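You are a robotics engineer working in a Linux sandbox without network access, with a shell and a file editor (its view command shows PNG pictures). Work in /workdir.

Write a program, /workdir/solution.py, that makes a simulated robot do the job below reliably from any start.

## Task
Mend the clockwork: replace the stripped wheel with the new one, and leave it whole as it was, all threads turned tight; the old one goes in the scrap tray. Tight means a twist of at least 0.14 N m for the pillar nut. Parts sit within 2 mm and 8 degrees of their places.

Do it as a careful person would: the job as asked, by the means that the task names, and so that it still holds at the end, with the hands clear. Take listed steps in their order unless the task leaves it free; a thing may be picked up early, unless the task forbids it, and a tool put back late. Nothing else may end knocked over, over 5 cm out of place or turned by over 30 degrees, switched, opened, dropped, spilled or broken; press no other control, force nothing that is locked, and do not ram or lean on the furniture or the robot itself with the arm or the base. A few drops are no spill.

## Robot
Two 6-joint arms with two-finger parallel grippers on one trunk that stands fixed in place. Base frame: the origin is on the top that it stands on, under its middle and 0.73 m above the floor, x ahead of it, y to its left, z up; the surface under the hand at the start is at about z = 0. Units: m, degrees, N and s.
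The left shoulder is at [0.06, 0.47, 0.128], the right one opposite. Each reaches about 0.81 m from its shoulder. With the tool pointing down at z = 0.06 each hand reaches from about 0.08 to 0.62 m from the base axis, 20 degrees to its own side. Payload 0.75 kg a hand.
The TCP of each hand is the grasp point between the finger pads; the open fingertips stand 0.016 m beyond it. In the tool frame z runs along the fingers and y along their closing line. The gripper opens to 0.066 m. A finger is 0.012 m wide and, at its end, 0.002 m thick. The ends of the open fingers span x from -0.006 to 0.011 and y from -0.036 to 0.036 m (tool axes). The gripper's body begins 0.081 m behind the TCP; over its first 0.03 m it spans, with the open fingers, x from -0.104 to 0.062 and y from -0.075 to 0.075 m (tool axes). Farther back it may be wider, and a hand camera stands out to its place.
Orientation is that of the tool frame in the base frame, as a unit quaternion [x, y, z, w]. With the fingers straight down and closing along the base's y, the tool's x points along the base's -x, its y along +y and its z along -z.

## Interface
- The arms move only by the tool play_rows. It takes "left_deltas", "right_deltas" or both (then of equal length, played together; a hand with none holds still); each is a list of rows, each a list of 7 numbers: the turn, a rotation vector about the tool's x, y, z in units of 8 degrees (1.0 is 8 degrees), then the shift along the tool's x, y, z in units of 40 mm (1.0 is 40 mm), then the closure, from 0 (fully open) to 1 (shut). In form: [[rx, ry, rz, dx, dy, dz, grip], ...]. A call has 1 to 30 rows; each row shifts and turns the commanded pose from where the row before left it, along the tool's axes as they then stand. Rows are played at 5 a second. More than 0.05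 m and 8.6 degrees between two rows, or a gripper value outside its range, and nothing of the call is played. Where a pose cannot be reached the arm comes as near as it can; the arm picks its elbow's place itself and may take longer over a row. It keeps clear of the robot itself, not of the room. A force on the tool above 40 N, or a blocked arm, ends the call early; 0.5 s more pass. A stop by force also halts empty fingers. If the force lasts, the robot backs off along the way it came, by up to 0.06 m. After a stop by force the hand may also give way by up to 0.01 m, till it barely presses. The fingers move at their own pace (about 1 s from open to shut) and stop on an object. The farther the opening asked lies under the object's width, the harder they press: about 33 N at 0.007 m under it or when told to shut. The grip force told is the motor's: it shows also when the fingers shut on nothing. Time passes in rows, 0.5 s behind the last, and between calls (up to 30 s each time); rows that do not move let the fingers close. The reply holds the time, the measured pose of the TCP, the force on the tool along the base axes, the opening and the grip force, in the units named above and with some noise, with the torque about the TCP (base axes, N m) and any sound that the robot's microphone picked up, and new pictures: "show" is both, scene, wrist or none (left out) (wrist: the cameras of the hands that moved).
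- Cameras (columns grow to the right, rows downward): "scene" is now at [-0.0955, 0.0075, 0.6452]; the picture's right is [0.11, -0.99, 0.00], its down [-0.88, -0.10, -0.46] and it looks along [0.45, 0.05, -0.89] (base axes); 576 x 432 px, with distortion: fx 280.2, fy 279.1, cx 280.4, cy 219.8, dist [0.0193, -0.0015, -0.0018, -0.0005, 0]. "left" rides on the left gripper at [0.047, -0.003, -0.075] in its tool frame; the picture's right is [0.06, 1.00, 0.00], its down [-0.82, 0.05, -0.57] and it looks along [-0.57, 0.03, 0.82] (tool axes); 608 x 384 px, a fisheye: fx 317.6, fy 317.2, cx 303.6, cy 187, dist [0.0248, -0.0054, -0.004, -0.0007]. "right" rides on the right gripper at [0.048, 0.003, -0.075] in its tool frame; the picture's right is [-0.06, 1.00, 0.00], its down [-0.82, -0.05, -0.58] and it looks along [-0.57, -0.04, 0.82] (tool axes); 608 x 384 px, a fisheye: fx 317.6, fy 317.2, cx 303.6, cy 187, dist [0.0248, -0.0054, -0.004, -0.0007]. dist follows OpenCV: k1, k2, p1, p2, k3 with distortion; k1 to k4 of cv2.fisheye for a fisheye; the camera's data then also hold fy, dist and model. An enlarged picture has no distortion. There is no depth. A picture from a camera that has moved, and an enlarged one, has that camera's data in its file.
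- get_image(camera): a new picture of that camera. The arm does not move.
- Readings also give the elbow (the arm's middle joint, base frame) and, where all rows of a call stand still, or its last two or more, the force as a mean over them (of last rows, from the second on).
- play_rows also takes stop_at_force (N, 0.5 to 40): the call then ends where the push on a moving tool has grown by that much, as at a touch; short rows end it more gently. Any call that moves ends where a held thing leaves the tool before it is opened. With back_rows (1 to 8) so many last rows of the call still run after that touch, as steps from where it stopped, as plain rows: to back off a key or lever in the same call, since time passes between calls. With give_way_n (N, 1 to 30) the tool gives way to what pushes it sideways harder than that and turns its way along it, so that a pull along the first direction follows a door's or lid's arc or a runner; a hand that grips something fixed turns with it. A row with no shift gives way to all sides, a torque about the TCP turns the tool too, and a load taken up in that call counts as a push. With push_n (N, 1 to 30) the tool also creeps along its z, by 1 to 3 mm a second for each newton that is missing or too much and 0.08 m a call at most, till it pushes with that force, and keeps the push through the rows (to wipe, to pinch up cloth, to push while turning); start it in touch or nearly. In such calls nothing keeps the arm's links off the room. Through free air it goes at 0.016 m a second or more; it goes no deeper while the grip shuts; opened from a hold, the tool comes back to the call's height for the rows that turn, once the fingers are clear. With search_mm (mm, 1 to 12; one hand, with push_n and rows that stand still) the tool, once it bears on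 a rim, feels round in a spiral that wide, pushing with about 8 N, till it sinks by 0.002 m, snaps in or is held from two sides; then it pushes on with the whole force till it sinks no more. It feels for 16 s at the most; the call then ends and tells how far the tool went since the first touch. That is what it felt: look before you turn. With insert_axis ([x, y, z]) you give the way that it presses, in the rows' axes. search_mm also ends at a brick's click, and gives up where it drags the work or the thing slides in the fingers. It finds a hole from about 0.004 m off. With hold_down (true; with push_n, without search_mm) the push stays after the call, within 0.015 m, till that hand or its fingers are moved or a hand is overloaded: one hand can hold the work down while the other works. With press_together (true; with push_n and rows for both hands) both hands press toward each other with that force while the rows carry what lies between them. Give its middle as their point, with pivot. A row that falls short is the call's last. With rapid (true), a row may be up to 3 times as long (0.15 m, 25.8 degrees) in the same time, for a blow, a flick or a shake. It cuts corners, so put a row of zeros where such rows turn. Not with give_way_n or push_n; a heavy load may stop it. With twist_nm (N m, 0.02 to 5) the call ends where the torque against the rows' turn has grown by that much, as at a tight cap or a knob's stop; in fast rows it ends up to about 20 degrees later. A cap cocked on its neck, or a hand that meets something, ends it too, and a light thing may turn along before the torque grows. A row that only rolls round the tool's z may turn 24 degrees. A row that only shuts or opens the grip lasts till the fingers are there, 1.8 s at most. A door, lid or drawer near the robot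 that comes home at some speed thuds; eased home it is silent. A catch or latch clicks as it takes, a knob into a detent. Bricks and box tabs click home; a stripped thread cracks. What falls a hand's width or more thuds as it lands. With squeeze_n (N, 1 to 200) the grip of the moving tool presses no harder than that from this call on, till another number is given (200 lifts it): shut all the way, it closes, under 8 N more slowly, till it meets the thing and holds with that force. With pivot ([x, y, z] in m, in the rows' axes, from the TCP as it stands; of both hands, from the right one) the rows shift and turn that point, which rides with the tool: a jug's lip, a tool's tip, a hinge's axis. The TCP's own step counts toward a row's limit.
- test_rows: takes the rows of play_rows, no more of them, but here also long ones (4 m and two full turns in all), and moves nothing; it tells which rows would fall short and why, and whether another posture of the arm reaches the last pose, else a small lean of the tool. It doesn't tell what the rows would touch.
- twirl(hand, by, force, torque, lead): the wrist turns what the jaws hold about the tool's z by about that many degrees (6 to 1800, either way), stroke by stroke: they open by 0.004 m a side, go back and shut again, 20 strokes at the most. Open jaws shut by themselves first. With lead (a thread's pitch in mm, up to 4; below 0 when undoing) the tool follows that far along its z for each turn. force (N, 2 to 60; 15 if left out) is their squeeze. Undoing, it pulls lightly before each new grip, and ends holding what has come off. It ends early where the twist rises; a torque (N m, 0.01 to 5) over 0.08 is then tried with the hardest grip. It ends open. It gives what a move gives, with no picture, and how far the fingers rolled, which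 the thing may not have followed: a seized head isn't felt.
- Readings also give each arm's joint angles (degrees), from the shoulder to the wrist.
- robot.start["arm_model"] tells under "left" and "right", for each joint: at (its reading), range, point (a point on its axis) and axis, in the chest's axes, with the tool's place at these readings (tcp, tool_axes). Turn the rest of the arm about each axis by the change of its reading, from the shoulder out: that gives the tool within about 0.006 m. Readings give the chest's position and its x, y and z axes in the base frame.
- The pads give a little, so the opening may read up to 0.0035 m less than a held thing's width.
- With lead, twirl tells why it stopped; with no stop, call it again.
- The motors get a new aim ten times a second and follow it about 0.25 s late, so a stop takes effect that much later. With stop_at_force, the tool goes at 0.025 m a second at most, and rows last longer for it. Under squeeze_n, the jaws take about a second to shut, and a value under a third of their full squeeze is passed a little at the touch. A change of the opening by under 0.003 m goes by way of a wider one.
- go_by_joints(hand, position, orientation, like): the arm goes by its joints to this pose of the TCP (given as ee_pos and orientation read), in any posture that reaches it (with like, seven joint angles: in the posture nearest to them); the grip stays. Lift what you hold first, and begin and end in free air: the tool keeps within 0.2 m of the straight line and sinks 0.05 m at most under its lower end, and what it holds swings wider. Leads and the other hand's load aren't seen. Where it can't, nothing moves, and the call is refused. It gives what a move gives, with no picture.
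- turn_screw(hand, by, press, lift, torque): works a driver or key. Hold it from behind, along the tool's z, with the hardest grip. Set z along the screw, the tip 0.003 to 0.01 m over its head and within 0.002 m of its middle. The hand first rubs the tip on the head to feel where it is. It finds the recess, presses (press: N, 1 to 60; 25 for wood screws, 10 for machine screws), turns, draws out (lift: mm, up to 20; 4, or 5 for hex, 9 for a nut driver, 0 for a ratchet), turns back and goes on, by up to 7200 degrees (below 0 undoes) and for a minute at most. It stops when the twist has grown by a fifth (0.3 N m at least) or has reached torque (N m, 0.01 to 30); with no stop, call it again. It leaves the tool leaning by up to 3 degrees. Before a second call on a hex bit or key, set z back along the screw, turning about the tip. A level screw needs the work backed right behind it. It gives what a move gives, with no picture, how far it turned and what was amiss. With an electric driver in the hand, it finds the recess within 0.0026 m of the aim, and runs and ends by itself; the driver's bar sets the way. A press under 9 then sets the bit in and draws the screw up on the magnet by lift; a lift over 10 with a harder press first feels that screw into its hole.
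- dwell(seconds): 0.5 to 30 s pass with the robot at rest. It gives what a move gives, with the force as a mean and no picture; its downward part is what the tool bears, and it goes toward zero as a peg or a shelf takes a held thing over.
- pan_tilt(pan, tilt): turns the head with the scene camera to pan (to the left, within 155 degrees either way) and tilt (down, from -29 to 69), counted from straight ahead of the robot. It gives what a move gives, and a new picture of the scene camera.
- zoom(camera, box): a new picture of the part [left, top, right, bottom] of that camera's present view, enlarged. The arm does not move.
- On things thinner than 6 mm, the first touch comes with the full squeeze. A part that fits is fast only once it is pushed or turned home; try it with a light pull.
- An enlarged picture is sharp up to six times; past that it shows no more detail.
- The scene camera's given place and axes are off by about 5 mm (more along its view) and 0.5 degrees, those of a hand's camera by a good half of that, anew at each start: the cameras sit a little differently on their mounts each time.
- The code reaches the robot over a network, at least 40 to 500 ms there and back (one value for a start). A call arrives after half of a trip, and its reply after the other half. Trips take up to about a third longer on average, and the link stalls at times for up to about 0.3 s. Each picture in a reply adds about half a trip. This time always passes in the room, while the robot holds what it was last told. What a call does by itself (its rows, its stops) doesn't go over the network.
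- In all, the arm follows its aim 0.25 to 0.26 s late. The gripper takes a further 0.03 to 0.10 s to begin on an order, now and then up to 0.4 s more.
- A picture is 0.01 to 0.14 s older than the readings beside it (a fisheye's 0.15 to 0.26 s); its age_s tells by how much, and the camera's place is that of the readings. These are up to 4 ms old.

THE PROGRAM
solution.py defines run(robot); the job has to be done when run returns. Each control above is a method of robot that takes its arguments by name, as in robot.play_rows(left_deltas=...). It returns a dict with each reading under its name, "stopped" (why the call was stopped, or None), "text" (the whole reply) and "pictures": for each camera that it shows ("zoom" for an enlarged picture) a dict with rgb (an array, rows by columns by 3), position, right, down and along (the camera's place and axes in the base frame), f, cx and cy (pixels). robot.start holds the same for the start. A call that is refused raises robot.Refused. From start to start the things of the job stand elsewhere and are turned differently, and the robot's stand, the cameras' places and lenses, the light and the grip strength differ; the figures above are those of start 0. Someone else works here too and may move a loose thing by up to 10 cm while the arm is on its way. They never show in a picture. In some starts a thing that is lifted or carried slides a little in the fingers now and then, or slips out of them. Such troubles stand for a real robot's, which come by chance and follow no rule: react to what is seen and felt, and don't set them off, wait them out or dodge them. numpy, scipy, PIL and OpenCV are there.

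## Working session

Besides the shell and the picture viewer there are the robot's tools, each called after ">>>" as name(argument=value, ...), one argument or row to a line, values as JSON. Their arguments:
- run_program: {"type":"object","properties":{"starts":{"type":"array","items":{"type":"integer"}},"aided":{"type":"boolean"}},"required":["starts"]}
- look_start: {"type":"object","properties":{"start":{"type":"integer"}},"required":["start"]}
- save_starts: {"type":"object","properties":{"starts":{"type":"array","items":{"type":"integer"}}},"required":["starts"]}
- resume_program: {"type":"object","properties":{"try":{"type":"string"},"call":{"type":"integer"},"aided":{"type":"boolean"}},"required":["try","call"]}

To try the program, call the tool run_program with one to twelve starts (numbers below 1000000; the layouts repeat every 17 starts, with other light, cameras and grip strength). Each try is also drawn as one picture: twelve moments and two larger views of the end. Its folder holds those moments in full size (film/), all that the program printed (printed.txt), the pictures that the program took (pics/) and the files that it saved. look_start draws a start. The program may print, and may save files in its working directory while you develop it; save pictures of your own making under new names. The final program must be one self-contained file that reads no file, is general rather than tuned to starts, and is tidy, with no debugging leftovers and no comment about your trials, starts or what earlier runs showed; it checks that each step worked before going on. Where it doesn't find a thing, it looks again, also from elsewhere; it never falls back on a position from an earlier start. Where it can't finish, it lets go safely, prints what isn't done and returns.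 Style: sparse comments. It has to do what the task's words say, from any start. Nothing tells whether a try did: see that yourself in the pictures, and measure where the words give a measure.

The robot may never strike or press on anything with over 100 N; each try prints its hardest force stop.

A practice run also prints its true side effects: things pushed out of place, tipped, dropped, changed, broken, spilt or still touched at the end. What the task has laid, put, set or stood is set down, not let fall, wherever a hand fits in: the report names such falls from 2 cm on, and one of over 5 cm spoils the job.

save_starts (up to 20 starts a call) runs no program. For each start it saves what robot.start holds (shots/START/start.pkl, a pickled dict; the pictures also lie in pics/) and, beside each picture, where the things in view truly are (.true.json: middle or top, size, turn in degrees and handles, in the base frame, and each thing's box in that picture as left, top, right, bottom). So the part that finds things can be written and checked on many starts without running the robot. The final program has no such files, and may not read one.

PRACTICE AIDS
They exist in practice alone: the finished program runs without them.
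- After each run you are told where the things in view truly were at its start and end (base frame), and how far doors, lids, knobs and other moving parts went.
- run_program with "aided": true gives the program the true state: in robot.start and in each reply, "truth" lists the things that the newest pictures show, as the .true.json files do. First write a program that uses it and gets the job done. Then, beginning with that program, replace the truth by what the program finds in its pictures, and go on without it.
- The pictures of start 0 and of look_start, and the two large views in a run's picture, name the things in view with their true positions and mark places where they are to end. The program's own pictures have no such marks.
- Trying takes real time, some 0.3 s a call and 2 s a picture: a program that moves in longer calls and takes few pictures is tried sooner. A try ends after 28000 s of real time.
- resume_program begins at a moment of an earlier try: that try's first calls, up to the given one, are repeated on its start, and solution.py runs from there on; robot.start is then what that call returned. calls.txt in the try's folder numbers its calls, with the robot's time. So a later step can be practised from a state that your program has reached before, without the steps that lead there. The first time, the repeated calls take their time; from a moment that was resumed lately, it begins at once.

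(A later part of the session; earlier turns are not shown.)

```bash
cd /workdir; sed -n 1,330p src/f_job.py
```

```text
# ---------------------------------------------------------------- the job

TRAVEL_HEIGHT = 88.0
PARKED = {"left": hand_down(130, 290, 320, -70), "right": hand_down(130, -290, 320, 70)}
SNUG, TIGHT_ENOUGH, TIGHT = 0.15, 0.22, 0.3  # N m


class Job:
    def __init__(self, robot):
        self.robot = robot
        self.bench = Bench(robot)
        self.arms = self.right, self.left = Arm(robot, "right"), Arm(robot, "left")
        self.frame = frame = Thing("frame", FRAME, self.bench)
        self.block, self.tray = Thing("block", BLOCK, self.bench), Thing("scrap tray", TRAY, self.bench)
        self.nuts = [Nut("near nut", frame, PILLARS[0]), Nut("far nut", frame, PILLARS[1])]
        self.bridge = Bridge(frame)
        self.old = Arbor("stripped wheel", THIRD_WHEEL, frame, 0, 24, (0, 0, 17), 90)
        self.new = Arbor("new wheel", THIRD_WHEEL, frame, 0, 24, (0, 0, 17), 90)
        self.fourth = Arbor("fourth wheel", FOURTH_WHEEL, frame, 1, 24, (0, 0, 18.5), 120)
        self.escape = Arbor("escape wheel", ESCAPE_WHEEL, frame, 2, 26, (0, 0, 21.5), 72)
        self.anchor = Arbor("anchor", ANCHOR, frame, 3, 27, (0, 3, 22), 360)
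        self.new.on, self.new.lost, self.new.seated = self.bench, True, False
        self.stack = [self.new, self.fourth, self.escape, self.anchor, self.bridge, *self.nuts]
        self.parts = [self.old, *self.stack]
        self.anchor_set = False

    def shapes_of(self, thing):
        return thing.shapes + [shape for part in self.parts if part.on is thing
                               for shape in placed(part.shapes, part.local)]

    # Finding things with the head camera

    def find_oblong(self, thing):
        size = 2 * thing.shapes[0].outline[2] + 4
        for rough in self.bench.oblongs(size, red=thing is self.tray)[:3]:
            picture = self.bench.view(rough[:2, 3], 100, 135)
            poses = spun(rough, [half + a for half in (0, 180) for a in range(-9, 10, 3)])
            poses = [pose for pose in poses if thing.lost or pose[:3, 0] @ thing.pose[:3, 0] > 0]
            fit = picture.locate(self.shapes_of(thing), poses, (8, 8, 8, 0.5, 0.5, 3), 24, 5)
            trace("oblong", thing.name, fit.score, fit.pose[:3, 3], heading(fit.pose[:3, 0]), tilt_of(fit.pose))
            if fit.score > 0.36:
                if thing is self.frame:
                    self.bench.trim = inv(picture.read) @ upright(fit.pose) @ inv(fit.pose) @ picture.camera
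                    self.bench.chart()
                thing.put(self.bench, upright(fit.pose))
                return True
        return False

    def find_part(self, part):
        others = [carry(p.pose, p.balance)[:2] for p in self.parts if p is not part and not p.lost]
        best, places = Fit(np.eye(4)), self.bench.small_things()[:10]
        if part is not self.new:
            places.sort(key=lambda at: norm(at - part.pose[:2, 3]))
        for at in places:
            if best.score > 0.6 or min(norm(at - other) for other in others) < 20:
                continue
            picture = self.bench.view(at, 55, 75)
            for ways in (spun(np.eye(4), range(0, part.period, 6)), part.tumbled()):
                if best.score < 0.6:
                    poses = [shift(*at - carry(T, part.balance)[:2]) @ T for T in ways]
                    fit = picture.locate(part.shapes, poses, (4, 4, 1, 4, 4, 8), 18, 8)
                    trace("part", part.name, at, fit.score, fit.pose[:3, 3], heading(fit.pose[:3, 0]), tilt_of(fit.pose))
                    best = max(best, fit, key=lambda f: f.score)
        if best.score > 0.38:
            part.put(self.bench, upright(best.pose) if tilt_of(best.pose) < 15 else best.pose)
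        return best.score > 0.38

    def survey(self, things):
        """With the arms out of the way, chart the table and look for these things."""
        for arm in self.arms:
            self.park(arm)
        for pan, tilt in ((0, 66), (-30, 62), (30, 62), (0, 69)):
            self.bench.turn_head(pan, tilt)
            self.bench.chart()
            things = [thing for thing in things
                      if not (self.find_part(thing) if thing in self.parts else self.find_oblong(thing))]
            if not things:
                return

    # Moving about

    def unfold(self):
        for arm in self.arms:
            x, y, z = arm.read[:3, 3]
            up = max(0, 330 - z) if arm.stretch(arm.read) < 420 else 0
            arm.glide(shift(-5, 0, up) @ arm.read, shift(min(-30, 235 - x), 0, up) @ arm.read)
        for arm in 2 * sorted(self.arms, key=lambda arm: -arm.stretch(arm.read)):
            if not self.is_parked(arm):
                arm.go_by_joints(PARKED[arm.side])
        for arm in self.arms:
            self.park(arm)
            for beside in (50, -50, 0):
                if arm.find_mount():
                    break
                arm.glide(PARKED[arm.side] @ shift(beside))
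            else:
                raise Trouble(f"the {arm.side} camera does not show its fingers")

    def raised(self, arm, hand):
        lowest = carry(hand, PINCH)[2]
        if arm.part:
            lowest = min(lowest, carry(hand @ arm.part.local, arm.part.corners)[:, 2].min())
        return shift(z=max(0, TRAVEL_HEIGHT - lowest)) @ hand

    def route(self, arm, goal):
        """Up, across by the way that leaves enough room, and down."""
        start, end = self.raised(arm, arm.pose), self.raised(arm, goal)
        enough = min(self.bench.clearance(start), self.bench.clearance(end), 20) - 3
        side = np.sign(arm.shoulder[1])
        vias = [shift(x - T[0, 3], y * side - T[1, 3]) @ T
                for x in (140, 190, 240) for y in (0, 100, 170, 240) for T in (start, end)]
        vias.sort(key=lambda T: norm((T - start)[:3, 3]) + norm((T - end)[:3, 3]))
        ways = [[end]] + [[via, end] for via in vias]
        way = max(ways, key=lambda way: min(enough, *map(self.bench.clearance, arm.path(start, way))))
        return [start, *way, goal]

    def travel(self, arm, goal):
        arm.glide(*self.route(arm, goal))

    def is_parked(self, arm):
        return norm((arm.pose - PARKED[arm.side])[:3, 3]) < 60

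    def park(self, arm):
        if not self.is_parked(arm):
            self.travel(arm, PARKED[arm.side])

    def easiest(self, arm, hands):
        """The number of the first hand pose that has room and is in reach."""
        room = [min(self.bench.clearance(hand), 22) for hand in hands]
        for k in sorted(range(len(hands)), key=lambda k: -room[k])[:40]:
            if room[k] > 0 and arm.can_reach(*self.route(arm, hands[k])):
                trace("easiest", k, hands[k][:3, 3], arm.yaw_of(hands[k]), 180 - tilt_of(hands[k]), self.bench.clearance(hands[k]))
                return k
        raise OutOfReach(f"the {arm.side} hand cannot get there")

    # Looking with a hand camera

    def look(self, arm, view=HAND_VIEW):
        """A picture with the held part measured and then blanked out."""
        picture = arm.look(view)
        if arm.part:
            self.see_held(arm, picture)
            picture.cover_shapes(arm.part.shapes, inv(arm.mount) @ arm.part.local)
        return picture

    def see_held(self, arm, picture):
        part = arm.part
        if arm.is_empty:
            raise Trouble(f"the {part.name} has left the fingers")
        back = inv(arm.mount)
        fit = picture.fit(part.shapes, back @ part.local, (0.8, 0.3, 0.4, 0.3, 0.7, 3), 8, axes=back[:3, :3])
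        fit.pose = arm.mount @ fit.pose
        slid = [pose for tip in range(-12, 13, 4) for down in (0, 3, 6) for pose in
                spun(shift(*PINCH + down * Z) @ turn(Y, tip) @ shift(*-PINCH) @ part.local, part.twists)]
        other = picture.locate(part.shapes, slid, (2, 0.5, 1.5, 0.5, 2.5, 4), 4, 6, camera=arm.mount)
        trace("held", part.name, fit.score, step_between(part.local, fit.pose), other.score, step_between(part.local, other.pose), arm.gap)
        part.local = other.pose if other.score > 1.15 * fit.score + 0.02 else fit.pose

    def fix(self, arm):
        """Correct the hand's pose from a picture of the frame."""
        picture = self.look(arm, HAND_VIEW if arm.fixed else WIDE_VIEW)
        shapes, T = self.shapes_of(self.frame), inv(picture.camera) @ self.frame.pose
        fit = picture.find(shapes, [T], (3, 0.5), 20, 2)
        if fit.score < 0.45 or not arm.fixed:
            poses = [T @ shift(z=z) @ turn(Z, a) for z in (-8, 0, 8) for a in range(-8, 9, 2)]
            rough = picture.find(shapes, poses, (10, 4), 90, 5, 3)
            fit = max(fit, picture.fit(shapes, rough.pose, (10, 4), 6), key=lambda f: f.score)
        pose = self.frame.pose @ inv(arm.mount @ fit.pose)
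        trace("fix", fit.score, step_between(arm.pose, pose))
        if fit.score < 0.33:
            raise Missing(self.frame)
        arm.correct(pose)
        picture.camera = arm.pose @ arm.mount
        return picture

    def see(self, thing, picture, poses, spread, reach):
        fit = picture.locate(thing.shapes, poses, spread, reach, 5)
        trace("see", thing.name, fit.score, step_between(thing.pose, fit.pose), fit.pose[:3, 3], tilt_of(fit.pose), heading(fit.pose[:3, 0]))
        if fit.score < 0.33:
            raise Missing(thing)
        thing.put(thing.on, fit.pose)

    def see_standing(self, part, picture):
        """Measure how an arbor leans and is turned in its hole."""
        leans = [np.eye(4)] + [turn((x, y, 0), 7) for x, y in ring(1, 6)]
        poses = [pose for lean in leans for pose in
                 spun(upright(part.pose, part.pose[2, 3]) @ lean, np.arange(0, part.period, 8) - part.period / 2)]
        self.see(part, picture, poses, (0.6, 0.6, 0.6, 5, 5, 6), 1.5)

    def see_bridge(self, picture):
        """Measure how the bridge lies on its pillars."""
        home = self.frame.pose @ self.bridge.home
        middle = shift(*np.mean(PILLARS, 0))
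        leans = [np.eye(4)] + [turn((x, y, 0), a) for x, y in ring(1, 8) for a in (4, 8)]
        poses = [home @ shift(z=z) @ middle @ lean @ inv(middle) for z in (0, 2.5, 5) for lean in leans]
        self.see(self.bridge, picture, poses, (0.3, 0.3, 1.5, 2, 2, 0.6), 1)

    def sight(self, arm, thing, first=False):
        """Bring the hand and the thing that it works at into one picture."""
        if thing is self.frame:
            return self.fix(arm)
        picture = self.look(arm, WIDE_VIEW if first else HAND_VIEW)
        covered = picture.covered.copy()
        for part in self.parts:
            if part.on is thing:
                picture.cover_shapes(part.shapes, inv(picture.camera) @ part.pose)
        if tilt_of(thing.pose) > 20:
            poses = [moved(pose, np.r_[0, 0, 0, 0, 0, a]) for a in (-8, 0, 8)
                     for pose in spun(thing.pose, range(-40, 41, 10))]
            self.see(thing, picture, poses, (4, 4, 2, 3, 3, 5), 16 if first else 3)
        elif first:
            self.see(thing, picture, spun(thing.pose, (0, -3, 3)), (4, 4, 2, 0.6, 0.6, 2), 16)
        else:
            self.see(thing, picture, [thing.pose], (1.5, 1.5, 0.8, 0.3, 0.3, 0.6), 3)
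        picture.covered = covered
        return picture

    def meet_frame(self, arm):
        yaw, lean = (90, 0) if arm is self.right else (-90, 12)
        self.travel(arm, self.frame.pose @ turn(Z, yaw) @ hand_down(-45, 0, 135, 0, lean))
        self.fix(arm)

    # Taking and placing

    def close_on(self, arm, part, squeeze=200):
        arm.open_to(0, squeeze)
        trace("closed", part.name, arm.gap)
        if not 0.6 * part.width < arm.gap < part.width + 2.5:
            arm.open_to(max(part.opening, arm.gap + 6))
            raise Trouble(f"the fingers missed the {part.name}")

    def grasp(self, arm, part):
        self.close_on(arm, part)
        local = inv(arm.pose) @ part.pose
        square = swing(local[:3, 2], local[:3, 2] * (1, 0, 1)) @ local
        square[:3, 3] += carry(local, part.hold) * (1, 0, 1) - carry(square, part.hold)
        arm.part, part.on, part.local, part.seated = part, arm, square, False

    def release(self, arm, on, pose):
        part = arm.part
        arm.relax()
        arm.open_to(part.opening)
        arm.part = None
        part.put(on, pose)

    def grip_for(self, arm, part):
        """The hand pose for taking a part: square to it and toward the arm's usual yaw, if there is room."""
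        usual = 90 if arm is self.right else -90
        options = [(cost + (180 - tilt_of(hand)) / 10 + abs(wrap(heading(hand[:3, 1]) - 90 - usual)) / 60, hand)
                   for cost, hand in part.grips()]
        hands = [hand for _, hand in sorted(options, key=lambda option: option[0])]
        return hands[self.easiest(arm, hands)]

    def reach_for(self, arm, part):
        """Bring the open fingers round a part."""
        if part.lost:
            raise Missing(part)
        self.park(self.left if arm is self.right else self.right)
        if not arm.fixed:
            self.meet_frame(arm)
        landmark = part if part.on is self.bench else part.on
        height = 48 if isinstance(part, Arbor) else 36

        def followed(hand):
            return min((other for _, other in part.grips()), key=lambda other: norm(step_between(hand, other)[3:]))

        hand = self.grip_for(arm, part)
        arm.open_to(max(part.opening, 34))
        self.travel(arm, shift(z=height) @ hand)
        self.sight(arm, landmark, first=True)
        arm.settle(shift(z=height - 22) @ followed(hand), side=2, height=2)
        picture = self.sight(arm, landmark)
        hand = followed(hand)
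        if isinstance(part, Arbor) and landmark is not part:
            self.see_standing(part, picture)
            hand = shift(*carry(part.pose, part.hold) - carry(hand, PINCH)) @ hand
        arm.open_to(part.opening)
        if part is self.bridge and part.on is self.bench:
            arm.settle(shift(z=7) @ hand, side=1.0, height=1.5, tilt=0.5)
            arm.lower(hand)
            arm.relax()
        else:
            arm.settle(hand, side=0.9)

    def take(self, part):
        """Pick a part up, with the other hand if the usual one cannot get to it."""
        arm, other = self.arms[::-1] if part is self.old else self.arms
        try:
            self.reach_for(arm, part)
        except OutOfReach:
            arm = other
            self.reach_for(arm, part)
        self.grasp(arm, part)
        arm.rise(16)
        arm.rise(20)
        self.look(arm)

    def insert(self, arm, thing, seat):
        """Lower the held part into its seat on a thing, and let go of it."""
        part = arm.part

        def goal(above=0.0, beside=0.0):
            return shift(z=above) @ thing.pose @ seat @ inv(part.local) @ shift(beside)

        self.travel(arm, goal(max(35, TRAVEL_HEIGHT - 8 - seat[2, 3]) if thing is self.frame else 55))
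        self.sight(arm, thing, first=True)
        arm.settle(goal(part.entry + 9), carry(part.local, part.guides), side=1.5, height=1.5)
        for beside in (0, 0, 0.8, -0.8, 0, 1.6, -1.6):
            self.sight(arm, thing)
            guides = carry(part.local, part.guides)
            arm.settle(goal(part.entry + 3, beside), guides, side=0.6, height=0.6)
            left_over = arm.lower(goal(0, beside), guides.mean(0))
            trace("inserted", part.name, left_over); tr(part.name.split()[-1])
            if -2.5 < left_over < 1.8:
                return self.release(arm, thing, thing.pose @ seat)
            arm.rise(max(0, part.entry + 4 - left_over))
        raise Trouble(f"the {part.name} does not go into its place")

    def set_down(self, arm, pose, on):
        part = arm.part
        goal = pose @ inv(part.local)
        arm.settle(shift(z=7) @ goal, side=3, height=1.5)
        arm.lower(goal, beyond=8 if tilt_of(pose) < 15 else 1)
        trace("set down", part.name, part.pose[:3, 3])
        self.release(arm, on, part.pose)
        arm.rise(25)

    def lay_aside(self, arm):
```

```bash
cd /workdir; sed -n 330,640p src/f_job.py; cat src/z_run.py; cat dev/harness.py dev/e20.py dev/mk.sh dev/ov.sh dev/tr.sh
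```

```text
    def lay_aside(self, arm):
        """Lay the held part on a bare spot of the table, as upright as the hand can turn it."""
        part = arm.part
        radius = 62 if part is self.bridge else 42
        taken = [(carry(p.pose, p.balance), 60 if p is self.bridge else 20)
                 for p in self.parts if p.on is self.bench and not p.lost]
        spots = self.bench.free_spots(radius, taken)
        spots = spots[np.abs(np.linalg.norm(spots - arm.shoulder[:2], axis=1) - 370) < 150]
        best = carry(self.frame.pose, (40, 130 if part is self.old else -130, 0))[:2]
        spots = spots[np.argsort(np.linalg.norm(spots - best, axis=1))]
        yaw, lean = 90 if arm is self.right else -90, np.clip(part.lean, -32, 42)
        ways = [part.grounded(hand_down(0, 0, 0, yaw + a, lean) @ part.local) for a in (0, -60, 60, 180)]
        poses = [shift(*at - carry(T, part.balance)[:2]) @ T for at in spots[:400:3] for T in ways]
        pose = poses[self.easiest(arm, [pose @ inv(part.local) for pose in poses])]
        self.travel(arm, shift(z=48) @ pose @ inv(part.local))
        if not self.bench.is_bare(self.look(arm, WIDE_VIEW), carry(pose, part.balance)[:2], radius - 14):
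            raise Trouble("something lies on the spot")
        self.set_down(arm, pose, self.bench)
        if tilt_of(pose) > 15 or isinstance(part, Arbor):
            part.lost = True
            self.survey([part])
        else:
            self.sight(arm, part, first=True)

    def stand_in_block(self, arm):
        part = arm.part
        if self.block.lost:
            raise Missing(self.block)
        used = [p.local[:2, 3] for p in self.parts if p.on is self.block]
        holes = [carry(self.block.pose, (*at, BLOCK_TOP - HOLE_DEPTH)) for at in BLOCK_HOLES
                 if all(norm(at - other) > 10 for other in used)]
        holes.sort(key=lambda at: -at[1] + 200 * (norm((at - self.new.pose[:3, 3])[:2]) < 70))
        poses = [shift(*at) @ turn(Z, a) for a in (0, -25, 25, -50, 60, -100, 120, 180) for at in holes]
        seat = inv(self.block.pose) @ poses[self.easiest(arm, [pose @ inv(part.local) for pose in poses])]
        self.insert(arm, self.block, upright(seat, seat[2, 3]))
        arm.rise(25)
        self.see_standing(part, self.sight(arm, self.block))

    def scrap(self, arm):
        part = arm.part
        if self.tray.lost:
            raise Missing(self.tray)
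        ways = [part.grounded(hand_down(0, 0, 0, yaw, lean) @ part.local)
                for lean in (0, -12, 12) for yaw in (-90, -60, -30, 0, -130)]
        poses = [shift(*self.tray.pose[:2, 3] - carry(T, part.balance)[:2], TRAY_FLOOR) @ T for T in ways]
        place = inv(self.tray.pose) @ poses[self.easiest(arm, [pose @ inv(part.local) for pose in poses])]
        self.travel(arm, shift(z=70) @ self.tray.pose @ place @ inv(part.local))
        self.sight(arm, self.tray, first=True)
        self.set_down(arm, self.tray.pose @ place, self.tray)
        self.survey([])
        if not self.bench.is_filled(self.tray.pose):
            part.on, part.lost = self.bench, True
            raise Missing(part)

    # Nuts

    def on_nut(self, nut, yaw, up=0.0):
        return pinch_at(carry(nut.pose, nut.hold) + up * Z, yaw)

    def stroke_ends(self, arm, nut):
        """How far the hand can turn either way over a nut."""
        ends = []
        for step in (-4, 4):
            yaw = 90
            while (abs(yaw + step - arm.bearing(nut.pose)) < 165
                   and self.bench.clearance(self.on_nut(nut, yaw + step)) > 10):
                yaw += step
            while abs(yaw - 90) > 20 and not arm.can_reach(self.on_nut(nut, yaw)):
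                yaw -= 4 * step
            ends.append(yaw)
        trace("stroke ends", ends)
        return ends

    def swing_back(self, arm, nut, yaw):
        arm.open_to(nut.opening)
        back = arm.yaw_of(arm.pose) - yaw
        arm.play([arm.aim @ turn(Z, back * k / 3) for k in (1, 2, 3)], rapid=True)
        arm.settle(self.on_nut(nut, yaw), side=1.3)

    def regrip(self, arm, nut, yaw, squeeze=200):
        self.swing_back(arm, nut, yaw)
        self.close_on(arm, nut, squeeze)

    def roll(self, arm, nut, start, end):
        """Turn the hand about a nut. Tells the clockwise torque that the wrist is left with."""
        yaws = np.linspace(start, end, int(np.ceil(abs(end - start) / 23)) + 1)[1:]
        arm.play([arm.aim_for(self.on_nut(nut, yaw, 0.5 if end > start else -1)) for yaw in yaws], rapid=True)
        return arm.reply[arm.side + "_wrist_torque"][2]

    def wind(self, arm, nut, start, end):
        twist = self.roll(arm, nut, start, end)
        height = np.clip(nut.local[2, 3] + (end - start) / 360 * PITCH, BRIDGE_TOP, THREAD_TOP)
        nut.local = shift(*nut.home[:2, 3], height)
        trace("wound", end - start, arm.gap, twist, arm.reply["right_ft_force"], [(t["yaw"], t["foot_top_z"][0]) for t in _REC[0].truth or [] if "nut" in t["name"]])
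        return twist

    def unscrew(self, nut):
        arm = self.right
        self.reach_for(arm, nut)
        low, high = self.stroke_ends(arm, nut)
        nut.seated = False
        to_go = 360 * ((THREAD_TOP - nut.local[2, 3]) / PITCH + 1)
        while to_go > 90 - low:
            self.regrip(arm, nut, low)
            self.wind(arm, nut, low, high)
            to_go -= high - low
        self.regrip(arm, nut, low)
        self.wind(arm, nut, low, 90)
        self.grasp(arm, nut)
        self.fix(arm)
        resting = arm.pose
        arm.rise(7)
        self.fix(arm)
        trace("free by", arm.pose[2, 3] - resting[2, 3])
        if arm.pose[2, 3] < resting[2, 3] + 2:
            arm.lower(resting)
            self.release(arm, self.frame, self.frame.pose @ shift(z=3) @ nut.home)
            raise Trouble(f"the {nut.name} is still on its thread")
        arm.rise(12)

    def tighten(self, arm, nut):
        """Turn the nut on in small steps with the hardest grip. Tells whether it took the twist."""
        self.swing_back(arm, nut, 132)
        friction = np.mean([self.roll(arm, nut, yaw + 1.5, yaw) for yaw in np.arange(129, 119, -1.5)])
        self.close_on(arm, nut)
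        yaw, twists = 120, [0.0]
        while yaw > 55 and twists[-1] < TIGHT:
            step = 0.8 if twists[-1] > 0.08 else 1.6
            twists.append(self.roll(arm, nut, yaw, yaw - step) - friction)
            yaw -= step
        trace("tightened", friction, np.array(twists[-12:]), len(twists), max(twists)); tr("nut")
        arm.open_to(nut.opening)
        return max(twists) > TIGHT_ENOUGH

    def screw_on(self, nut):
        """Run a nut down with a light grip till the fingers slip on it, then tighten it."""
        arm = self.right
        low, high = self.stroke_ends(arm, nut)
        yaw, twists = low, []
        slack = 360 * (nut.local[2, 3] - BRIDGE_TOP) / PITCH - 110
        while slack > -1200:
            if yaw < low + 18:
                yaw = high
                self.regrip(arm, nut, yaw, squeeze=20)
            step, gap = min(max(slack, 18), yaw - low), arm.gap
            twists.append(self.wind(arm, nut, yaw, yaw - step))
            yaw, slack = yaw - step, slack - step
            if arm.gap > gap + 0.3 or twists[-1] > np.median(twists) + SNUG:
                if self.tighten(arm, nut):
                    return True
                yaw, slack = low, slack - 65
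        return False

    # The steps

    def take_off(self, part):
        if isinstance(part, Nut):
            self.unscrew(part)
        else:
            self.take(part)

    def put_away(self, part):
        arm = part.on
        try:
            if part is self.old:
                return self.scrap(arm)
            if isinstance(part, Arbor) and abs(part.lean) < 50:
                return self.stand_in_block(arm)
        except OutOfReach:
            pass
        self.lay_aside(arm)

    def put_back(self, part):
        arm, is_nut = self.right, isinstance(part, Nut)
        if is_nut and part.on is self.frame:
            self.reach_for(arm, part)
        else:
            self.take(part)
            if part.on is not arm or abs(part.lean) > 19:
                return  # it has to be put down and taken anew
            seat = shift(z=(THREAD_TOP - BRIDGE_TOP) * is_nut) @ part.home
            if part.period < 360:
                seat = seat @ turn(Z, 180 - heading(inv(part.local)[:3, 1]))
            self.easiest(arm, [self.frame.pose @ seat @ inv(part.local)])
            self.insert(arm, self.frame, seat)
        part.seated = (not is_nut or self.screw_on(part)) and self.sits_home(arm, part)
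        if not part.seated:
            if is_nut:
                self.unscrew(part)
            raise Trouble(f"the {part.name} does not sit in its place")

    def sits_home(self, arm, part):
        arm.rise(22)
        arm.open_to(44)
        picture = self.fix(arm)
        if part is self.bridge:
            self.see_bridge(picture)
            trace("heights", carry(part.local, lifted(BUSHES + PILLARS, 0))[:, 2] - BRIDGE_LOW)
            return carry(part.local, lifted(BUSHES + PILLARS, 0))[:, 2].max() < BRIDGE_LOW + 1.6
        if isinstance(part, Nut):
            poses = [self.frame.pose @ shift(z=z) @ part.home for z in (0, 2, 4)]
            self.see(part, picture, poses, (0.2, 0.2, 2, 0.5, 0.5, 1), 1)
        else:
            self.see_standing(part, picture)
        off = inv(part.home) @ part.local
        trace("off", off[:3, 3], tilt_of(off), heading(off[:3, 0]))
        return norm(off[:3, 3]) < 1.8 and tilt_of(off) < 4 and (part.period < 360 or abs(heading(off[:3, 0])) < 7)

    def set_anchor(self, anchor):
        """The anchor may rock while the nuts are turned. A light pinch on its free arm brings it back."""
        arm, home = self.right, self.frame.pose @ anchor.home
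        pinch = home @ pinch_at((-15.3, 6.2, 21.6), 0, 20)
        beside = home @ shift(-7) @ inv(home) @ pinch
        self.travel(arm, shift(z=30) @ beside)
        for _ in range(4):
            arm.open_to(40)
            picture = self.fix(arm)
            picture.cover_shapes(BRIDGE, inv(picture.camera) @ self.bridge.pose)
            self.see(anchor, picture, spun(home, range(-15, 16, 3)), (0.2, 0.2, 0.2, 0.4, 0.4, 6), 0.5); tr("anchor")
            self.anchor_set = abs(heading(anchor.local[:3, 0])) < 4.5
            if self.anchor_set:
                return
            arm.open_to(18)
            arm.settle(beside)
            self.fix(arm)
            arm.settle(pinch, side=0.5, height=0.6)
            arm.open_to(6, squeeze=4); tr("anchor")
            arm.open_to(18)
            arm.settle(beside, side=2, height=2)
            arm.rise(30)
        raise Trouble("the anchor stands askew")

    def next_step(self):
        """What is to be done next, as things now stand."""
        for arm in self.arms:
            if arm.part:
                return self.put_away, arm.part
        to_fit = [part for part in self.stack if not part.seated]
        if not to_fit:
            return None if self.anchor_set else (self.set_anchor, self.anchor)
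        for part in reversed(self.stack[self.stack.index(to_fit[0]) + 1:]):
            if part.on is self.frame:
                return self.take_off, part
        return (self.put_back, to_fit[0]) if self.old.on is self.tray else (self.take_off, self.old)

    def recover(self, trouble):
        """Get the hands clear and look for whatever has gone astray."""
        for arm in self.arms:
            if not self.is_parked(arm):
                arm.relax()
            if arm.part and arm.is_empty:
                arm.part.put(self.bench, arm.part.pose)
                arm.part.lost, arm.part = True, None
            if not arm.part and arm.grip == 1 and arm.gap > 1:
                arm.open_to(arm.gap + 14)
        doubtful = [trouble.thing] if isinstance(trouble, Missing) else []
        things = [self.frame, self.block, self.tray, *self.parts]
        self.survey([thing for thing in things if thing.lost or thing in doubtful])

    def work(self):
        trouble, patience = Missing(self.frame), 16
        for _ in range(90):
            try:
                if trouble:
                    self.recover(trouble)
                if self.frame.lost or self.new.lost and self.bridge.seated:
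                    raise Missing(self.frame if self.frame.lost else self.new)
                trouble, step = None, self.next_step()
                if step is None:
                    return
                action, part = step
                trace_step(self, action, part)
                action(part)
            except Trouble as new_trouble:
                trouble, patience = new_trouble, patience - 1
                trace("TROUBLE", trouble); tr("wheel", "anchor", "train", "nut", "block", "tray")
                if not patience:
                    raise

    def finish(self):
        """Let go safely, get the hands clear and tell what is left undone."""
        for arm in self.arms:
            for action in (lambda: arm.part and self.lay_aside(arm), lambda: self.park(arm)):
                try:
                    action()
                except (Trouble, self.robot.Refused) as trouble:
                    print(f"While clearing away: {trouble}")
        undone = [f"the {part.name} is not fitted" for part in self.stack if not part.seated]
        if self.old.on is not self.tray:
            undone.append("the stripped wheel is not in the scrap tray")
        if not undone and not self.anchor_set:
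            undone.append("the anchor may stand askew")
        print("Not done: " + "; ".join(undone) if undone else "The clockwork is mended.")


def run(robot):
    job = Job(robot)
    try:
        job.unfold()
        job.work()
    except (Trouble, robot.Refused) as trouble:
        print(f"Giving up: {trouble}")
    job.finish()


import pickle as _pk, time as _tm, glob as _gl, os as _os
np.set_printoptions(precision=2, suppress=True, linewidth=200)
_REC=[None]
def trace(*a):
    with open('trace.txt','a') as f: print('[%d]'%(_REC[0].n if _REC[0] else 0),*[('%.2f'%x if isinstance(x,float) else x) for x in a],file=f)
class Rec:
    def __init__(s,robot,n=0):
        s._r=robot; s.start=robot.start; s.Refused=robot.Refused; s.n=n; s.f=open('log.pkl','wb'); s.note=None; s._put('start',{},robot.start); _REC[0]=s; s.truth=robot.start.get('truth')
    def _put(s,name,k,r):
        r=dict(r); r['pictures']={c:{**p,'rgb':cv2.imencode('.jpg',p['rgb'][...,::-1],[cv2.IMWRITE_JPEG_QUALITY,98,cv2.IMWRITE_JPEG_SAMPLING_FACTOR,cv2.IMWRITE_JPEG_SAMPLING_FACTOR_444])[1]} for c,p in (r.get('pictures') or {}).items()}
        _pk.dump(dict(n=s.n,name=name,args=k,reply=r,note=s.note,wall=_tm.time()),s.f); s.f.flush(); s.note=None
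    def __reduce__(s): return (int,())
    def __getattr__(s,name):
        fn=getattr(s._r,name)
        def call(**k):
            s.n+=1
            try: r=fn(**k)
            except s.Refused as e:
                trace('REFUSED',name,e); raise
            s._put(name,k,r)
            if r.get('truth'): s.truth=r['truth']
            odd=[l for l in r['text'].split('\n') if not l.startswith(('time','left_','right_','chest','head pan','right joints allow','left joints allow','stops so far')) and 'f, cx and cy' not in l]
            if odd or r['stopped']: trace('  TEXT',name,odd,r['stopped'])
            return r
        return call
def keep(tag,**k):
    with open('keep.pkl','ab') as f: _pk.dump(dict(n=_REC[0].n,tag=tag,**k),f)
def _enc(o,memo):
    if isinstance(o,Rec): return ('@rec',)
    if isinstance(o,np.ndarray) and o.size>1e5 and o.dtype!=bool: return ('@h',str(o.dtype),np.clip(o,-6e4,6e4).astype('float16'))
    for k,v in globals().items():
        if k.isupper() and v is o and isinstance(o,list): return ('@g',k)
    if isinstance(o,(list,tuple)): return ('@s',type(o).__name__,[_enc(x,memo) for x in o])
    if isinstance(o,dict): return ('@d',[(k,_enc(v,memo)) for k,v in o.items()])
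    if type(o).__name__ in globals() and hasattr(o,'__dict__') and not isinstance(o,Rotation):
        if id(o) in memo: return ('@r',memo[id(o)])
        memo[id(o)]=len(memo); return ('@o',type(o).__name__,memo[id(o)],_enc(o.__dict__,memo))
    return ('@v',o)
def _dec(e,memo):
    t=e[0]
    if t=='@rec': return _REC[0]
    if t=='@h': return e[2].astype(e[1])
    if t=='@g': return globals()[e[1]]
    if t=='@s': return (list if e[1]=='list' else tuple)(_dec(x,memo) for x in e[2])
    if t=='@d': return {k:_dec(v,memo) for k,v in e[1]}
    if t=='@r': return memo[e[1]]
    if t=='@o':
        o=object.__new__(globals()[e[1]]); memo[e[2]]=o; o.__dict__.update(_dec(e[3],memo)); return o
    return e[1]
def checkpoint(tag,state):
    _pk.dump(_enc(state,{}),open('cp_%d.pkl'%_REC[0].n,'wb')); trace('CHECKPOINT',tag)
def restore(robot,run,n):
    rec=Rec(robot,n)
    return rec,_dec(_pk.load(open(_gl.glob('/workdir/runs/%s/cp_%d.pkl'%(run if isinstance(run,str) else '%03d_*'%run,n))[0],'rb')),{})
def true_pose(name,k=0):
    t=[t for t in _REC[0].truth if t['name']==name and 'centre' in t][k]
    return shift(*np.array(t['centre'][:2])*1000)@turn(Z,t['yaw']+90)
def tr(*names):
    for t in _REC[0].truth or []:
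        if any(n in t['name'] for n in names) and 'centre' in t: trace('   TRUE',t['name'],np.array(t['centre'])*1e3,np.array(t['foot_top_z'])*1e3,t['yaw'],t['tilt'])
def trace_note(a):
    _REC[0].note=('look',a.pose,a.mount,a.gap,a.part.name if a.part else None,a.part.local if a.part else None)
_K=[0]
def trace_step(j,action,part):
    checkpoint('',j); trace('=== STEP',_K[0],action.__name__,part.name); _K[0]+=1
def revive(robot,run,n,first):
    """An old-style checkpoint, as a Job of today."""
    rec,o=restore(robot,run,n)
    rec.start=_pk.load(open('/workdir/runs/%s/log.pkl'%first,'rb'))['reply']
    j=Job(rec); j.bench.__dict__.update(o.bench.__dict__)
    m={id(o.bench):j.bench,id(o.right):j.right,id(o.left):j.left}
    new={t.name:t for t in [j.frame,j.block,j.tray,*j.parts]}; old=[o.frame,o.block,o.tray,*o.parts]
    for t in old: m[id(t)]=new[t.name]
    for t in old:
        q=new[t.name]; q.on,q.local,q.lost=m[id(t.on)],t.local,False; q.seated=t.on is o.frame
    for a in (o.right,o.left): m[id(a)].__dict__.update({**a.__dict__,'part':a.part and m[id(a.part)]})
    return rec,j
_run=run
def run(robot):
    _run(Rec(robot))
#!/bin/bash
cd /workdir; cat src/[a-z]_*.py dev/harness.py dev/$1.py > solution.py; python3 -c "import ast;ast.parse(open('solution.py').read())"; date
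#!/bin/bash
# ov.sh run start : steps and troubles in one paragraph
f=$(ls -d /workdir/runs/$(printf %03d $1)_start$2)/trace.txt
echo "== $2"; grep "=== STEP\|TROUBLE\|stopped in" $f | sed 's/=== STEP //; s/TEXT play_rows .*\] stopped/stopped/; s/; the commanded.*//; s/the \(right\|left\) arm was stopped.*//; s/take_off/off/; s/put_away/away/; s/put_back/back/; s/ wheel//; s/  */ /g' | cut -c1-${W:-110} | tr '\n' ';' | cut -c1-${WW:-2500}; echo
#!/bin/bash
# tr.sh run start fromcall tocall [exclude]
f=$(ls -d /workdir/runs/$(printf %03d $1)_start$2)/trace.txt
awk -v a=$3 -v b=$4 '{n=substr($1,2)+0} n>=a && n<=b' $f | grep -v "stops so far\|TEXT test_rows .'every\|CHECKPOINT" | grep -v "${5:-settle\|glide\|lower\|closed}" | sed 's/  */ /g; s/\[ /[/g' | cut -c1-${W:-150}
```

View /workdir/pics/a.png

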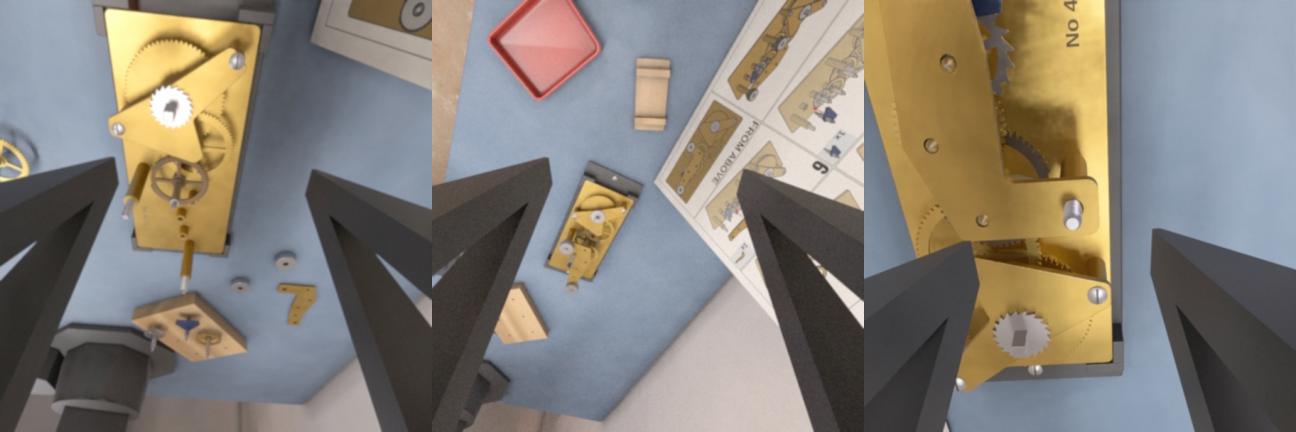

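```bash
cd /workdir; ls; ls dev runs | tr '\n' ' '; cat dev/t22.py dev/views.py dev/rd.py dev/vis.py dev/tru.py; cat runs/021_start31/printed.txt | head -50
```

```text
dev
pics
runs
shots
solution.py
src
src_v018
start0
dev: ba.py base0.py crop.py e1.py e10.py e11.py e12.py e13.py e2.py e20.py e3.py e4.py e5.py e6.py e7.py e8.py e9.py harness.py hv.py lay.py mk.sh ov.sh rd.py rec.py sheet.py show.py src_v1 st.sh t1.py t10.py t11.py t12.py t13.py t14.py t15.py t16.py t17.py t18.py t19.py t2.py t20.py t21.py t22.py t3.py t4.py t5.py t6.py t7.py t8.py t9.py tm.py tr.sh tru.py v6.pkl v7.pkl views.py vis.py  runs: 002_start0 003_start0 004_start0 005_start0 006_start0 007_start0 008_start0 009_start0 009_start1 009_start2 010_start2 011_start0 012_start0 013_start0 014_start0 015_start18 015_start19 015_start20 015_start23 015_start24 015_start26 015_start27 015_start28 015_start29 015_start31 015_start32 015_start33 016_start19 016_start23 016_start24 016_start28 016_start29 016_start31 016_start32 016_start33 017_start0 017_start23 017_start28 017_start31 018_start0 019_start0 020_start0 021_start28 021_start31 021_start35 021_start36 from views import *
p=pics('21:35',321,322,323,319,320)[0]
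print(p.n,p.f,p.size)
L=load('21:28',False)
e=[e for e in L if e['name']=='zoom'][1]; q=Picture(dec(e['reply']['pictures']['zoom'])); print(q.f,q.size,e['args'])
r=pics('21:28',*range(190,200))[0]; print(r.f,r.size)
g=lambda p:cv2.resize((255*(p.rgb/255)**.7).astype('uint8'),None,fx=432/p.size[1],fy=432/p.size[1],interpolation=cv2.INTER_AREA)
cv2.imwrite('../pics/a.png',np.hstack([g(p),g(q),g(r)])[...,::-1])
from ba import *
for _f in sorted(glob.glob('/workdir/src/[b-y]_*.py')): exec(open(_f).read())
trace=print
def getpic(e):
    tag,pose,mount,gap=e['note'][:4]
    pic=Picture(dec(e['reply']['pictures']['zoom']))
    finger = np.array([(9, 0, 16), (-1.3, 0, 16), (9, 1.5, 16), (-12.5, 0, -50), (19, 13, -25),(0, 40, -50), (19, 35, -40)]) + Y * gap / 2
    for side in (1, -1): pic.cover(carry(inv(mount), finger * (1, side, 1)))
    pic.camera=pose@mount; pic.mount=mount; pic.n=e['n']; pic.gap=gap; pic.truth=e['reply'].get('truth')
    return pic
def pics(run,*want):
    return [getpic(e) for e in load(run,False) if isinstance(e['note'],tuple) and (e['note'][0] in want or e['n'] in want)]
import pickle,cv2,glob,numpy as np
np.set_printoptions(precision=3,suppress=True,linewidth=200)
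def folder(run):
    run=str(run).split(':'); return sorted(glob.glob(f'/workdir/runs/{int(run[0]):03d}_start'+(run[1] if len(run)>1 else '*')))[0]
def load(run,pics=True):
    out=[]
    with open(folder(run)+'/log.pkl','rb') as f:
        while True:
            try: e=pickle.load(f)
            except Exception: break
            if pics:
                for p in e['reply']['pictures'].values(): dec(p)
            out.append(e)
    return out
def dec(p):
    if p['rgb'].ndim<3: p['rgb']=np.ascontiguousarray(cv2.imdecode(p['rgb'],1)[...,::-1])
    return p
import sys; sys.path.insert(0,'/workdir/src')
from rd import *
from a_core import *
from sheet import sheet
def undist(p,f=330,size=(700,520)):
    K=np.array([[p['f'],0,p['cx']],[0,p['fy'],p['cy']],[0,0,1]]); N=np.array([[f,0,size[0]/2],[0,f,size[1]/2],[0,0,1]])
    m1,m2=cv2.fisheye.initUndistortRectifyMap(K,np.array(p['dist']),np.eye(3),N,size,cv2.CV_32FC1)
    return {**p,'rgb':cv2.remap(p['rgb'],m1,m2,cv2.INTER_CUBIC),'f':f,'cx':size[0]/2,'cy':size[1]/2}
def toolpose(r,h):
    T=shift(*np.array(r[h+'_ee_pos'])*1e3); T[:3,:3]=Rotation.from_quat(r[h+'_orientation']).as_matrix(); return T
def draw(pic,items,scale=1,gamma=.7,im=None):
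    if im is None:
        im=(255*(pic.rgb/255)**gamma).clip(0,255).astype('uint8')
        im=cv2.resize(im,None,fx=scale,fy=scale,interpolation=cv2.INTER_CUBIC)
    for it in items:
        shapes,T=it[:2]
        rows,px,n=pic.outline(shapes,T)
        if not len(rows): continue
        o,s=pic.steps_near(px,n,rows[:,9],3); m=(s*np.exp(-.5*(o/1.2)**2)).max(1)
        for (u,v),k in zip((px+.5)*scale-.5,m):
            cv2.circle(im,(int(u*16),int(v*16)),12,(it[2] if len(it)>2 else (0,255,0)) if k>.25 else (255,0,0),-1,cv2.LINE_AA,4)
    return im
def ortho(pic,T,z,xr,yr,s=8,grid=10,gamma=.7):
    # picture up = +x, right = -y
    xs=xr[1]-np.arange(int((xr[1]-xr[0])*s))/s; ys=yr[1]-np.arange(int((yr[1]-yr[0])*s))/s
    Yg,Xg=np.meshgrid(ys,xs); P=np.dstack([Xg,Yg,np.full_like(Xg,z)])
    im=(255*(pic.colours(pic.project(carry(T,P)))/255).clip(0,1)**gamma).astype('uint8')
    if grid:
        for x in np.arange(np.ceil(xr[0]/grid)*grid,xr[1],grid):
            cv2.putText(im,'%g'%x,(0,int((xr[1]-x)*s)+4),0,.4,(0,255,255),1)
            for y in np.arange(np.ceil(yr[0]/grid)*grid,yr[1],grid):
                cv2.drawMarker(im,(int(round((yr[1]-y)*s)),int(round((xr[1]-x)*s))),(0,255,255),0,5)
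        for y in np.arange(np.ceil(yr[0]/grid)*grid,yr[1],grid): cv2.putText(im,'%g'%y,(int((yr[1]-y)*s)-10,10),0,.4,(0,255,255),1)
    return im
import sys
from rd import *
last=None
for e in load(sys.argv[1],False):
    if int(sys.argv[3])<=e['n']<=int(sys.argv[4]):
        cur=[(np.round(np.array(t['centre'])*1e3).astype(int).tolist(),t['yaw'],t['tilt']) for t in e['reply'].get('truth') or [] if sys.argv[2] in t['name'] and 'centre' in t]
        if cur and cur!=last: print(e['n'],*cur,e['reply'].get('right_finger_gap'),end=' | '); last=cur
print()
The clockwork is mended.
```

View /workdir/start0/pics/000_scene.png

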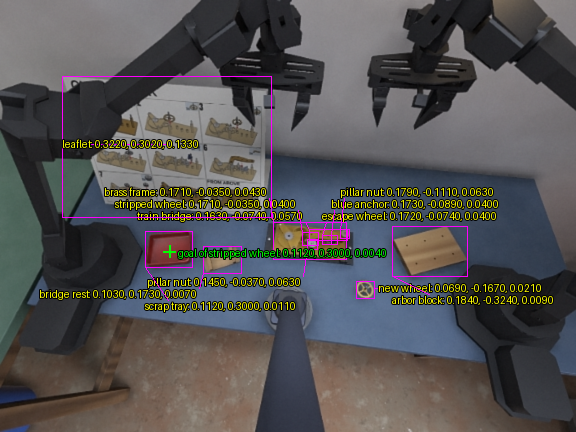

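```bash
cd /workdir; ls runs/021_start31 | grep -v cp_ | tr '\n' ' '; for s in 31 35; do dev/ov.sh 21 $s; done; cat runs/021_start31/report.txt 2>/dev/null | head -60
```

```text
calls.txt film film.png log.pkl pics printed.txt solution.py trace.txt == 31
[14] 0 off far nut;[80] 1 away far nut;[96] 2 off near nut;[161] 3 away near nut;[178] 4 off bridge;[193] 5 away bridge;[210] 6 off anchor;[226] 7 away anchor;[255] 8 off escape;[271] 9 away escape;[294] 10 off fourth;[309] 11 away fourth;[331] 12 off stripped;[348] 13 away stripped;[402] TROUBLE the left hand cannot get there;[404] TROUBLE ;[408] 14 away stripped;[429] 15 back new;[479] 16 back fourth;[516] 17 back escape;[553] 18 back anchor;[589] 19 back bridge;[607] stopped in row 1 (right hand): the held thing left the tool;[607] TROUBLE ;[612] 20 back bridge;[656] 21 back near nut;[780] 22 back far nut;[903] 23 set_anchor anchor;

== 35
[14] 0 off far nut;[78] 1 away far nut;[94] 2 off near nut;[157] 3 away near nut;[173] 4 off bridge;[187] 5 away bridge;[202] 6 off anchor;[218] 7 away anchor;[239] 8 off escape;[254] 9 away escape;[279] 10 off fourth;[294] 11 away fourth;[316] 12 off stripped;[340] 13 away stripped;[363] 14 back new;[401] 15 back fourth;[447] 16 back escape;[486] 17 back anchor;[531] 18 back bridge;[581] 19 back near nut;[703] 20 back far nut;[833] 21 set_anchor anchor;
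```

```bash
cd /workdir; W=170 dev/tr.sh 21 28 100 190 | head -50; echo; W=170 dev/tr.sh 21 35 14 94 | head -50
```

```text
[103] see far nut 0.51 [-1.37 -1.51 0.55 -0.03 -0.05 -2.95] [208.73 -90.56 -0.41] 0.47 -60.47
[103] === STEP 2 take_off near nut
[104] easiest 0 [146.47 66.98 76.9 ] 90.06 0.00 73.70
[107] fix 0.65 [-0.96 -0.28 0.57 0.16 -0.29 0.09]
[111] fix 0.62 [0.17 -0.21 -0.18 0.01 0.09 0. ]
[120] stroke ends [-82, 242]
[130] wound 324 17.50 -0.10 [2.6, 11.3, 3.8] [(-141.0, 0.059), (18.0, 0.0)]
[138] wound 324 17.50 -0.13 [0.9, 4.1, -0.1] [(174.0, 0.06), (18.0, 0.0)]
[145] wound 324 17.50 -0.09 [2.4, 10.0, 3.9] [(129.0, 0.061), (18.0, 0.0)]
[150] wound 324 17.50 -0.12 [0.8, 7.7, 5.3] [(85.0, 0.061), (18.0, 0.0)]
[158] wound 324 17.50 -0.12 [1.2, 8.9, 4.7] [(40.0, 0.062), (18.0, 0.0)]
[163] wound 324 17.50 -0.13 [0.5, 8.7, 3.1] [(-5.0, 0.063), (18.0, 0.0)]
[170] wound 324 17.50 -0.06 [1.1, 4.8, 0.3] [(-50.0, 0.063), (18.0, 0.0)]
[176] wound 324 18.40 -0.10 [1.4, 12.3, 5.8] [(-86.0, 0.069), (18.0, 0.0)]
[185] TROUBLE the fingers missed the near nut
[185] TRUE new wheel [77. -252. 17.] [-13. 46.] 92.00 38
[185] TRUE fourth wheel [180. 44. 40.] [19. 61.] -90.00 1
[185] TRUE escape wheel [171. 26. 40.] [19. 61.] -90.00 1
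[185] TRUE blue anchor [173. 12. 40.] [19. 61.] -91.00 1
[185] TRUE train bridge [163. 26. 57.] [55. 59.] -90.00 1
[185] TRUE pillar nut [158. 66. 44.] [31. 57.] -28.00 89
[185] TRUE pillar nut [206. -91. 5.] [0. 9.] 18.00 0
[185] TRUE stripped wheel [171. 65. 40.] [19. 61.] -90.00 1
[185] TRUE arbor block [110. -183. 9.] [0. 18.] -53.00 0
[185] TRUE scrap tray [35. 285. 11.] [0. 22.] -119.00 0
[189] === STEP 3 take_off near nut
[190] easiest 0 [146.47 66.98 81.8 ] 90.06 0.00 78.60

[14] part new wheel [61.61 -97.4 ] 0.80 [57.12 -95.84 -0.98] 63.92 0.26
[14] === STEP 0 take_off far nut
[16] fix 0.75 [12.49 6.06 1.2 2.05 -1.09 2.12]
[17] easiest 0 [195.35 -156.55 76.9 ] 90.77 0.00 73.70
[20] fix 0.71 [0.55 0.08 0.2 -0.05 -0.15 -0.06]
[23] fix 0.70 [-0.65 -0.09 -0.38 0.09 0.31 -0.03]
[28] stroke ends [-98, 230]
[34] wound 328 18.70 -0.08 [-0.6, 2.2, 2.2] [(-90.0, 0.058), (-120.0, 0.059)]
[39] wound 328 17.60 -0.09 [1.4, 3.7, 4.3] [(-90.0, 0.058), (-154.0, 0.06)]
[44] wound 328 17.80 -0.01 [1.1, 6.1, 3.1] [(-90.0, 0.058), (162.0, 0.061)]
[50] wound 328 17.60 -0.08 [-0.9, 1.6, 3.0] [(-90.0, 0.058), (117.0, 0.061)]
[54] wound 328 17.60 -0.15 [-0.8, 2.3, 3.2] [(-90.0, 0.058), (71.0, 0.062)]
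[61] wound 328 17.60 -0.08 [0.2, 4.6, 3.0] [(-90.0, 0.058), (27.0, 0.063)]
[65] wound 328 18.50 -0.05 [1.6, 5.7, 1.3] [(-90.0, 0.058), (-8.0, 0.063)]
[69] wound 328 18.90 -0.03 [2.0, 6.5, 0.5] [(-90.0, 0.058), (-37.0, 0.063)]
[73] wound 188 17.80 -0.05 [-2.3, -3.9, 0.3] [(-90.0, 0.058), (154.0, 0.064)]
[75] held far nut 0.60 [-0.19 -0.33 -0.22 -0.06 -0.28 0.07] 0.62 [-0.19 -0.35 -0.29 -0.02 -0.54 0.69] 17.80
[75] fix 0.54 [-0.07 0.79 0.24 -0.31 -0.44 0.05]
[77] held far nut 0.61 [0.02 0. -0.18 -0.01 -0.29 0.09] 0.62 [-0.57 -0.01 0.27 -0.05 -2.37 -0.47] 17.80
[77] fix 0.53 [0. 0.14 -0.09 -0.05 -0.12 0.01]
[77] free by 6.90
[78] === STEP 1 put_away far nut
[79] easiest 2 [248.12 -239.3 19.07] 150.00 0.59 29.80
[81] held far nut 0.60 [0.06 -0. 0.06 0. 0.03 -0.09] 0.60 [-0.05 -0.01 0.23 0.01 -0.08 -0.15] 17.80
[81] bare [-0.18 -0.17 -0.17 -0.16 -0.16 -0.16 -0.16] 446
[90] set down far nut [250.54 -239.71 -0.52]
[94] see far nut 0.69 [0.45 0.24 0.47 0.12 0.12 -2.94] [250.99 -239.47 -0.05] 0.26 57.47
[94] === STEP 2 take_off near nut
```

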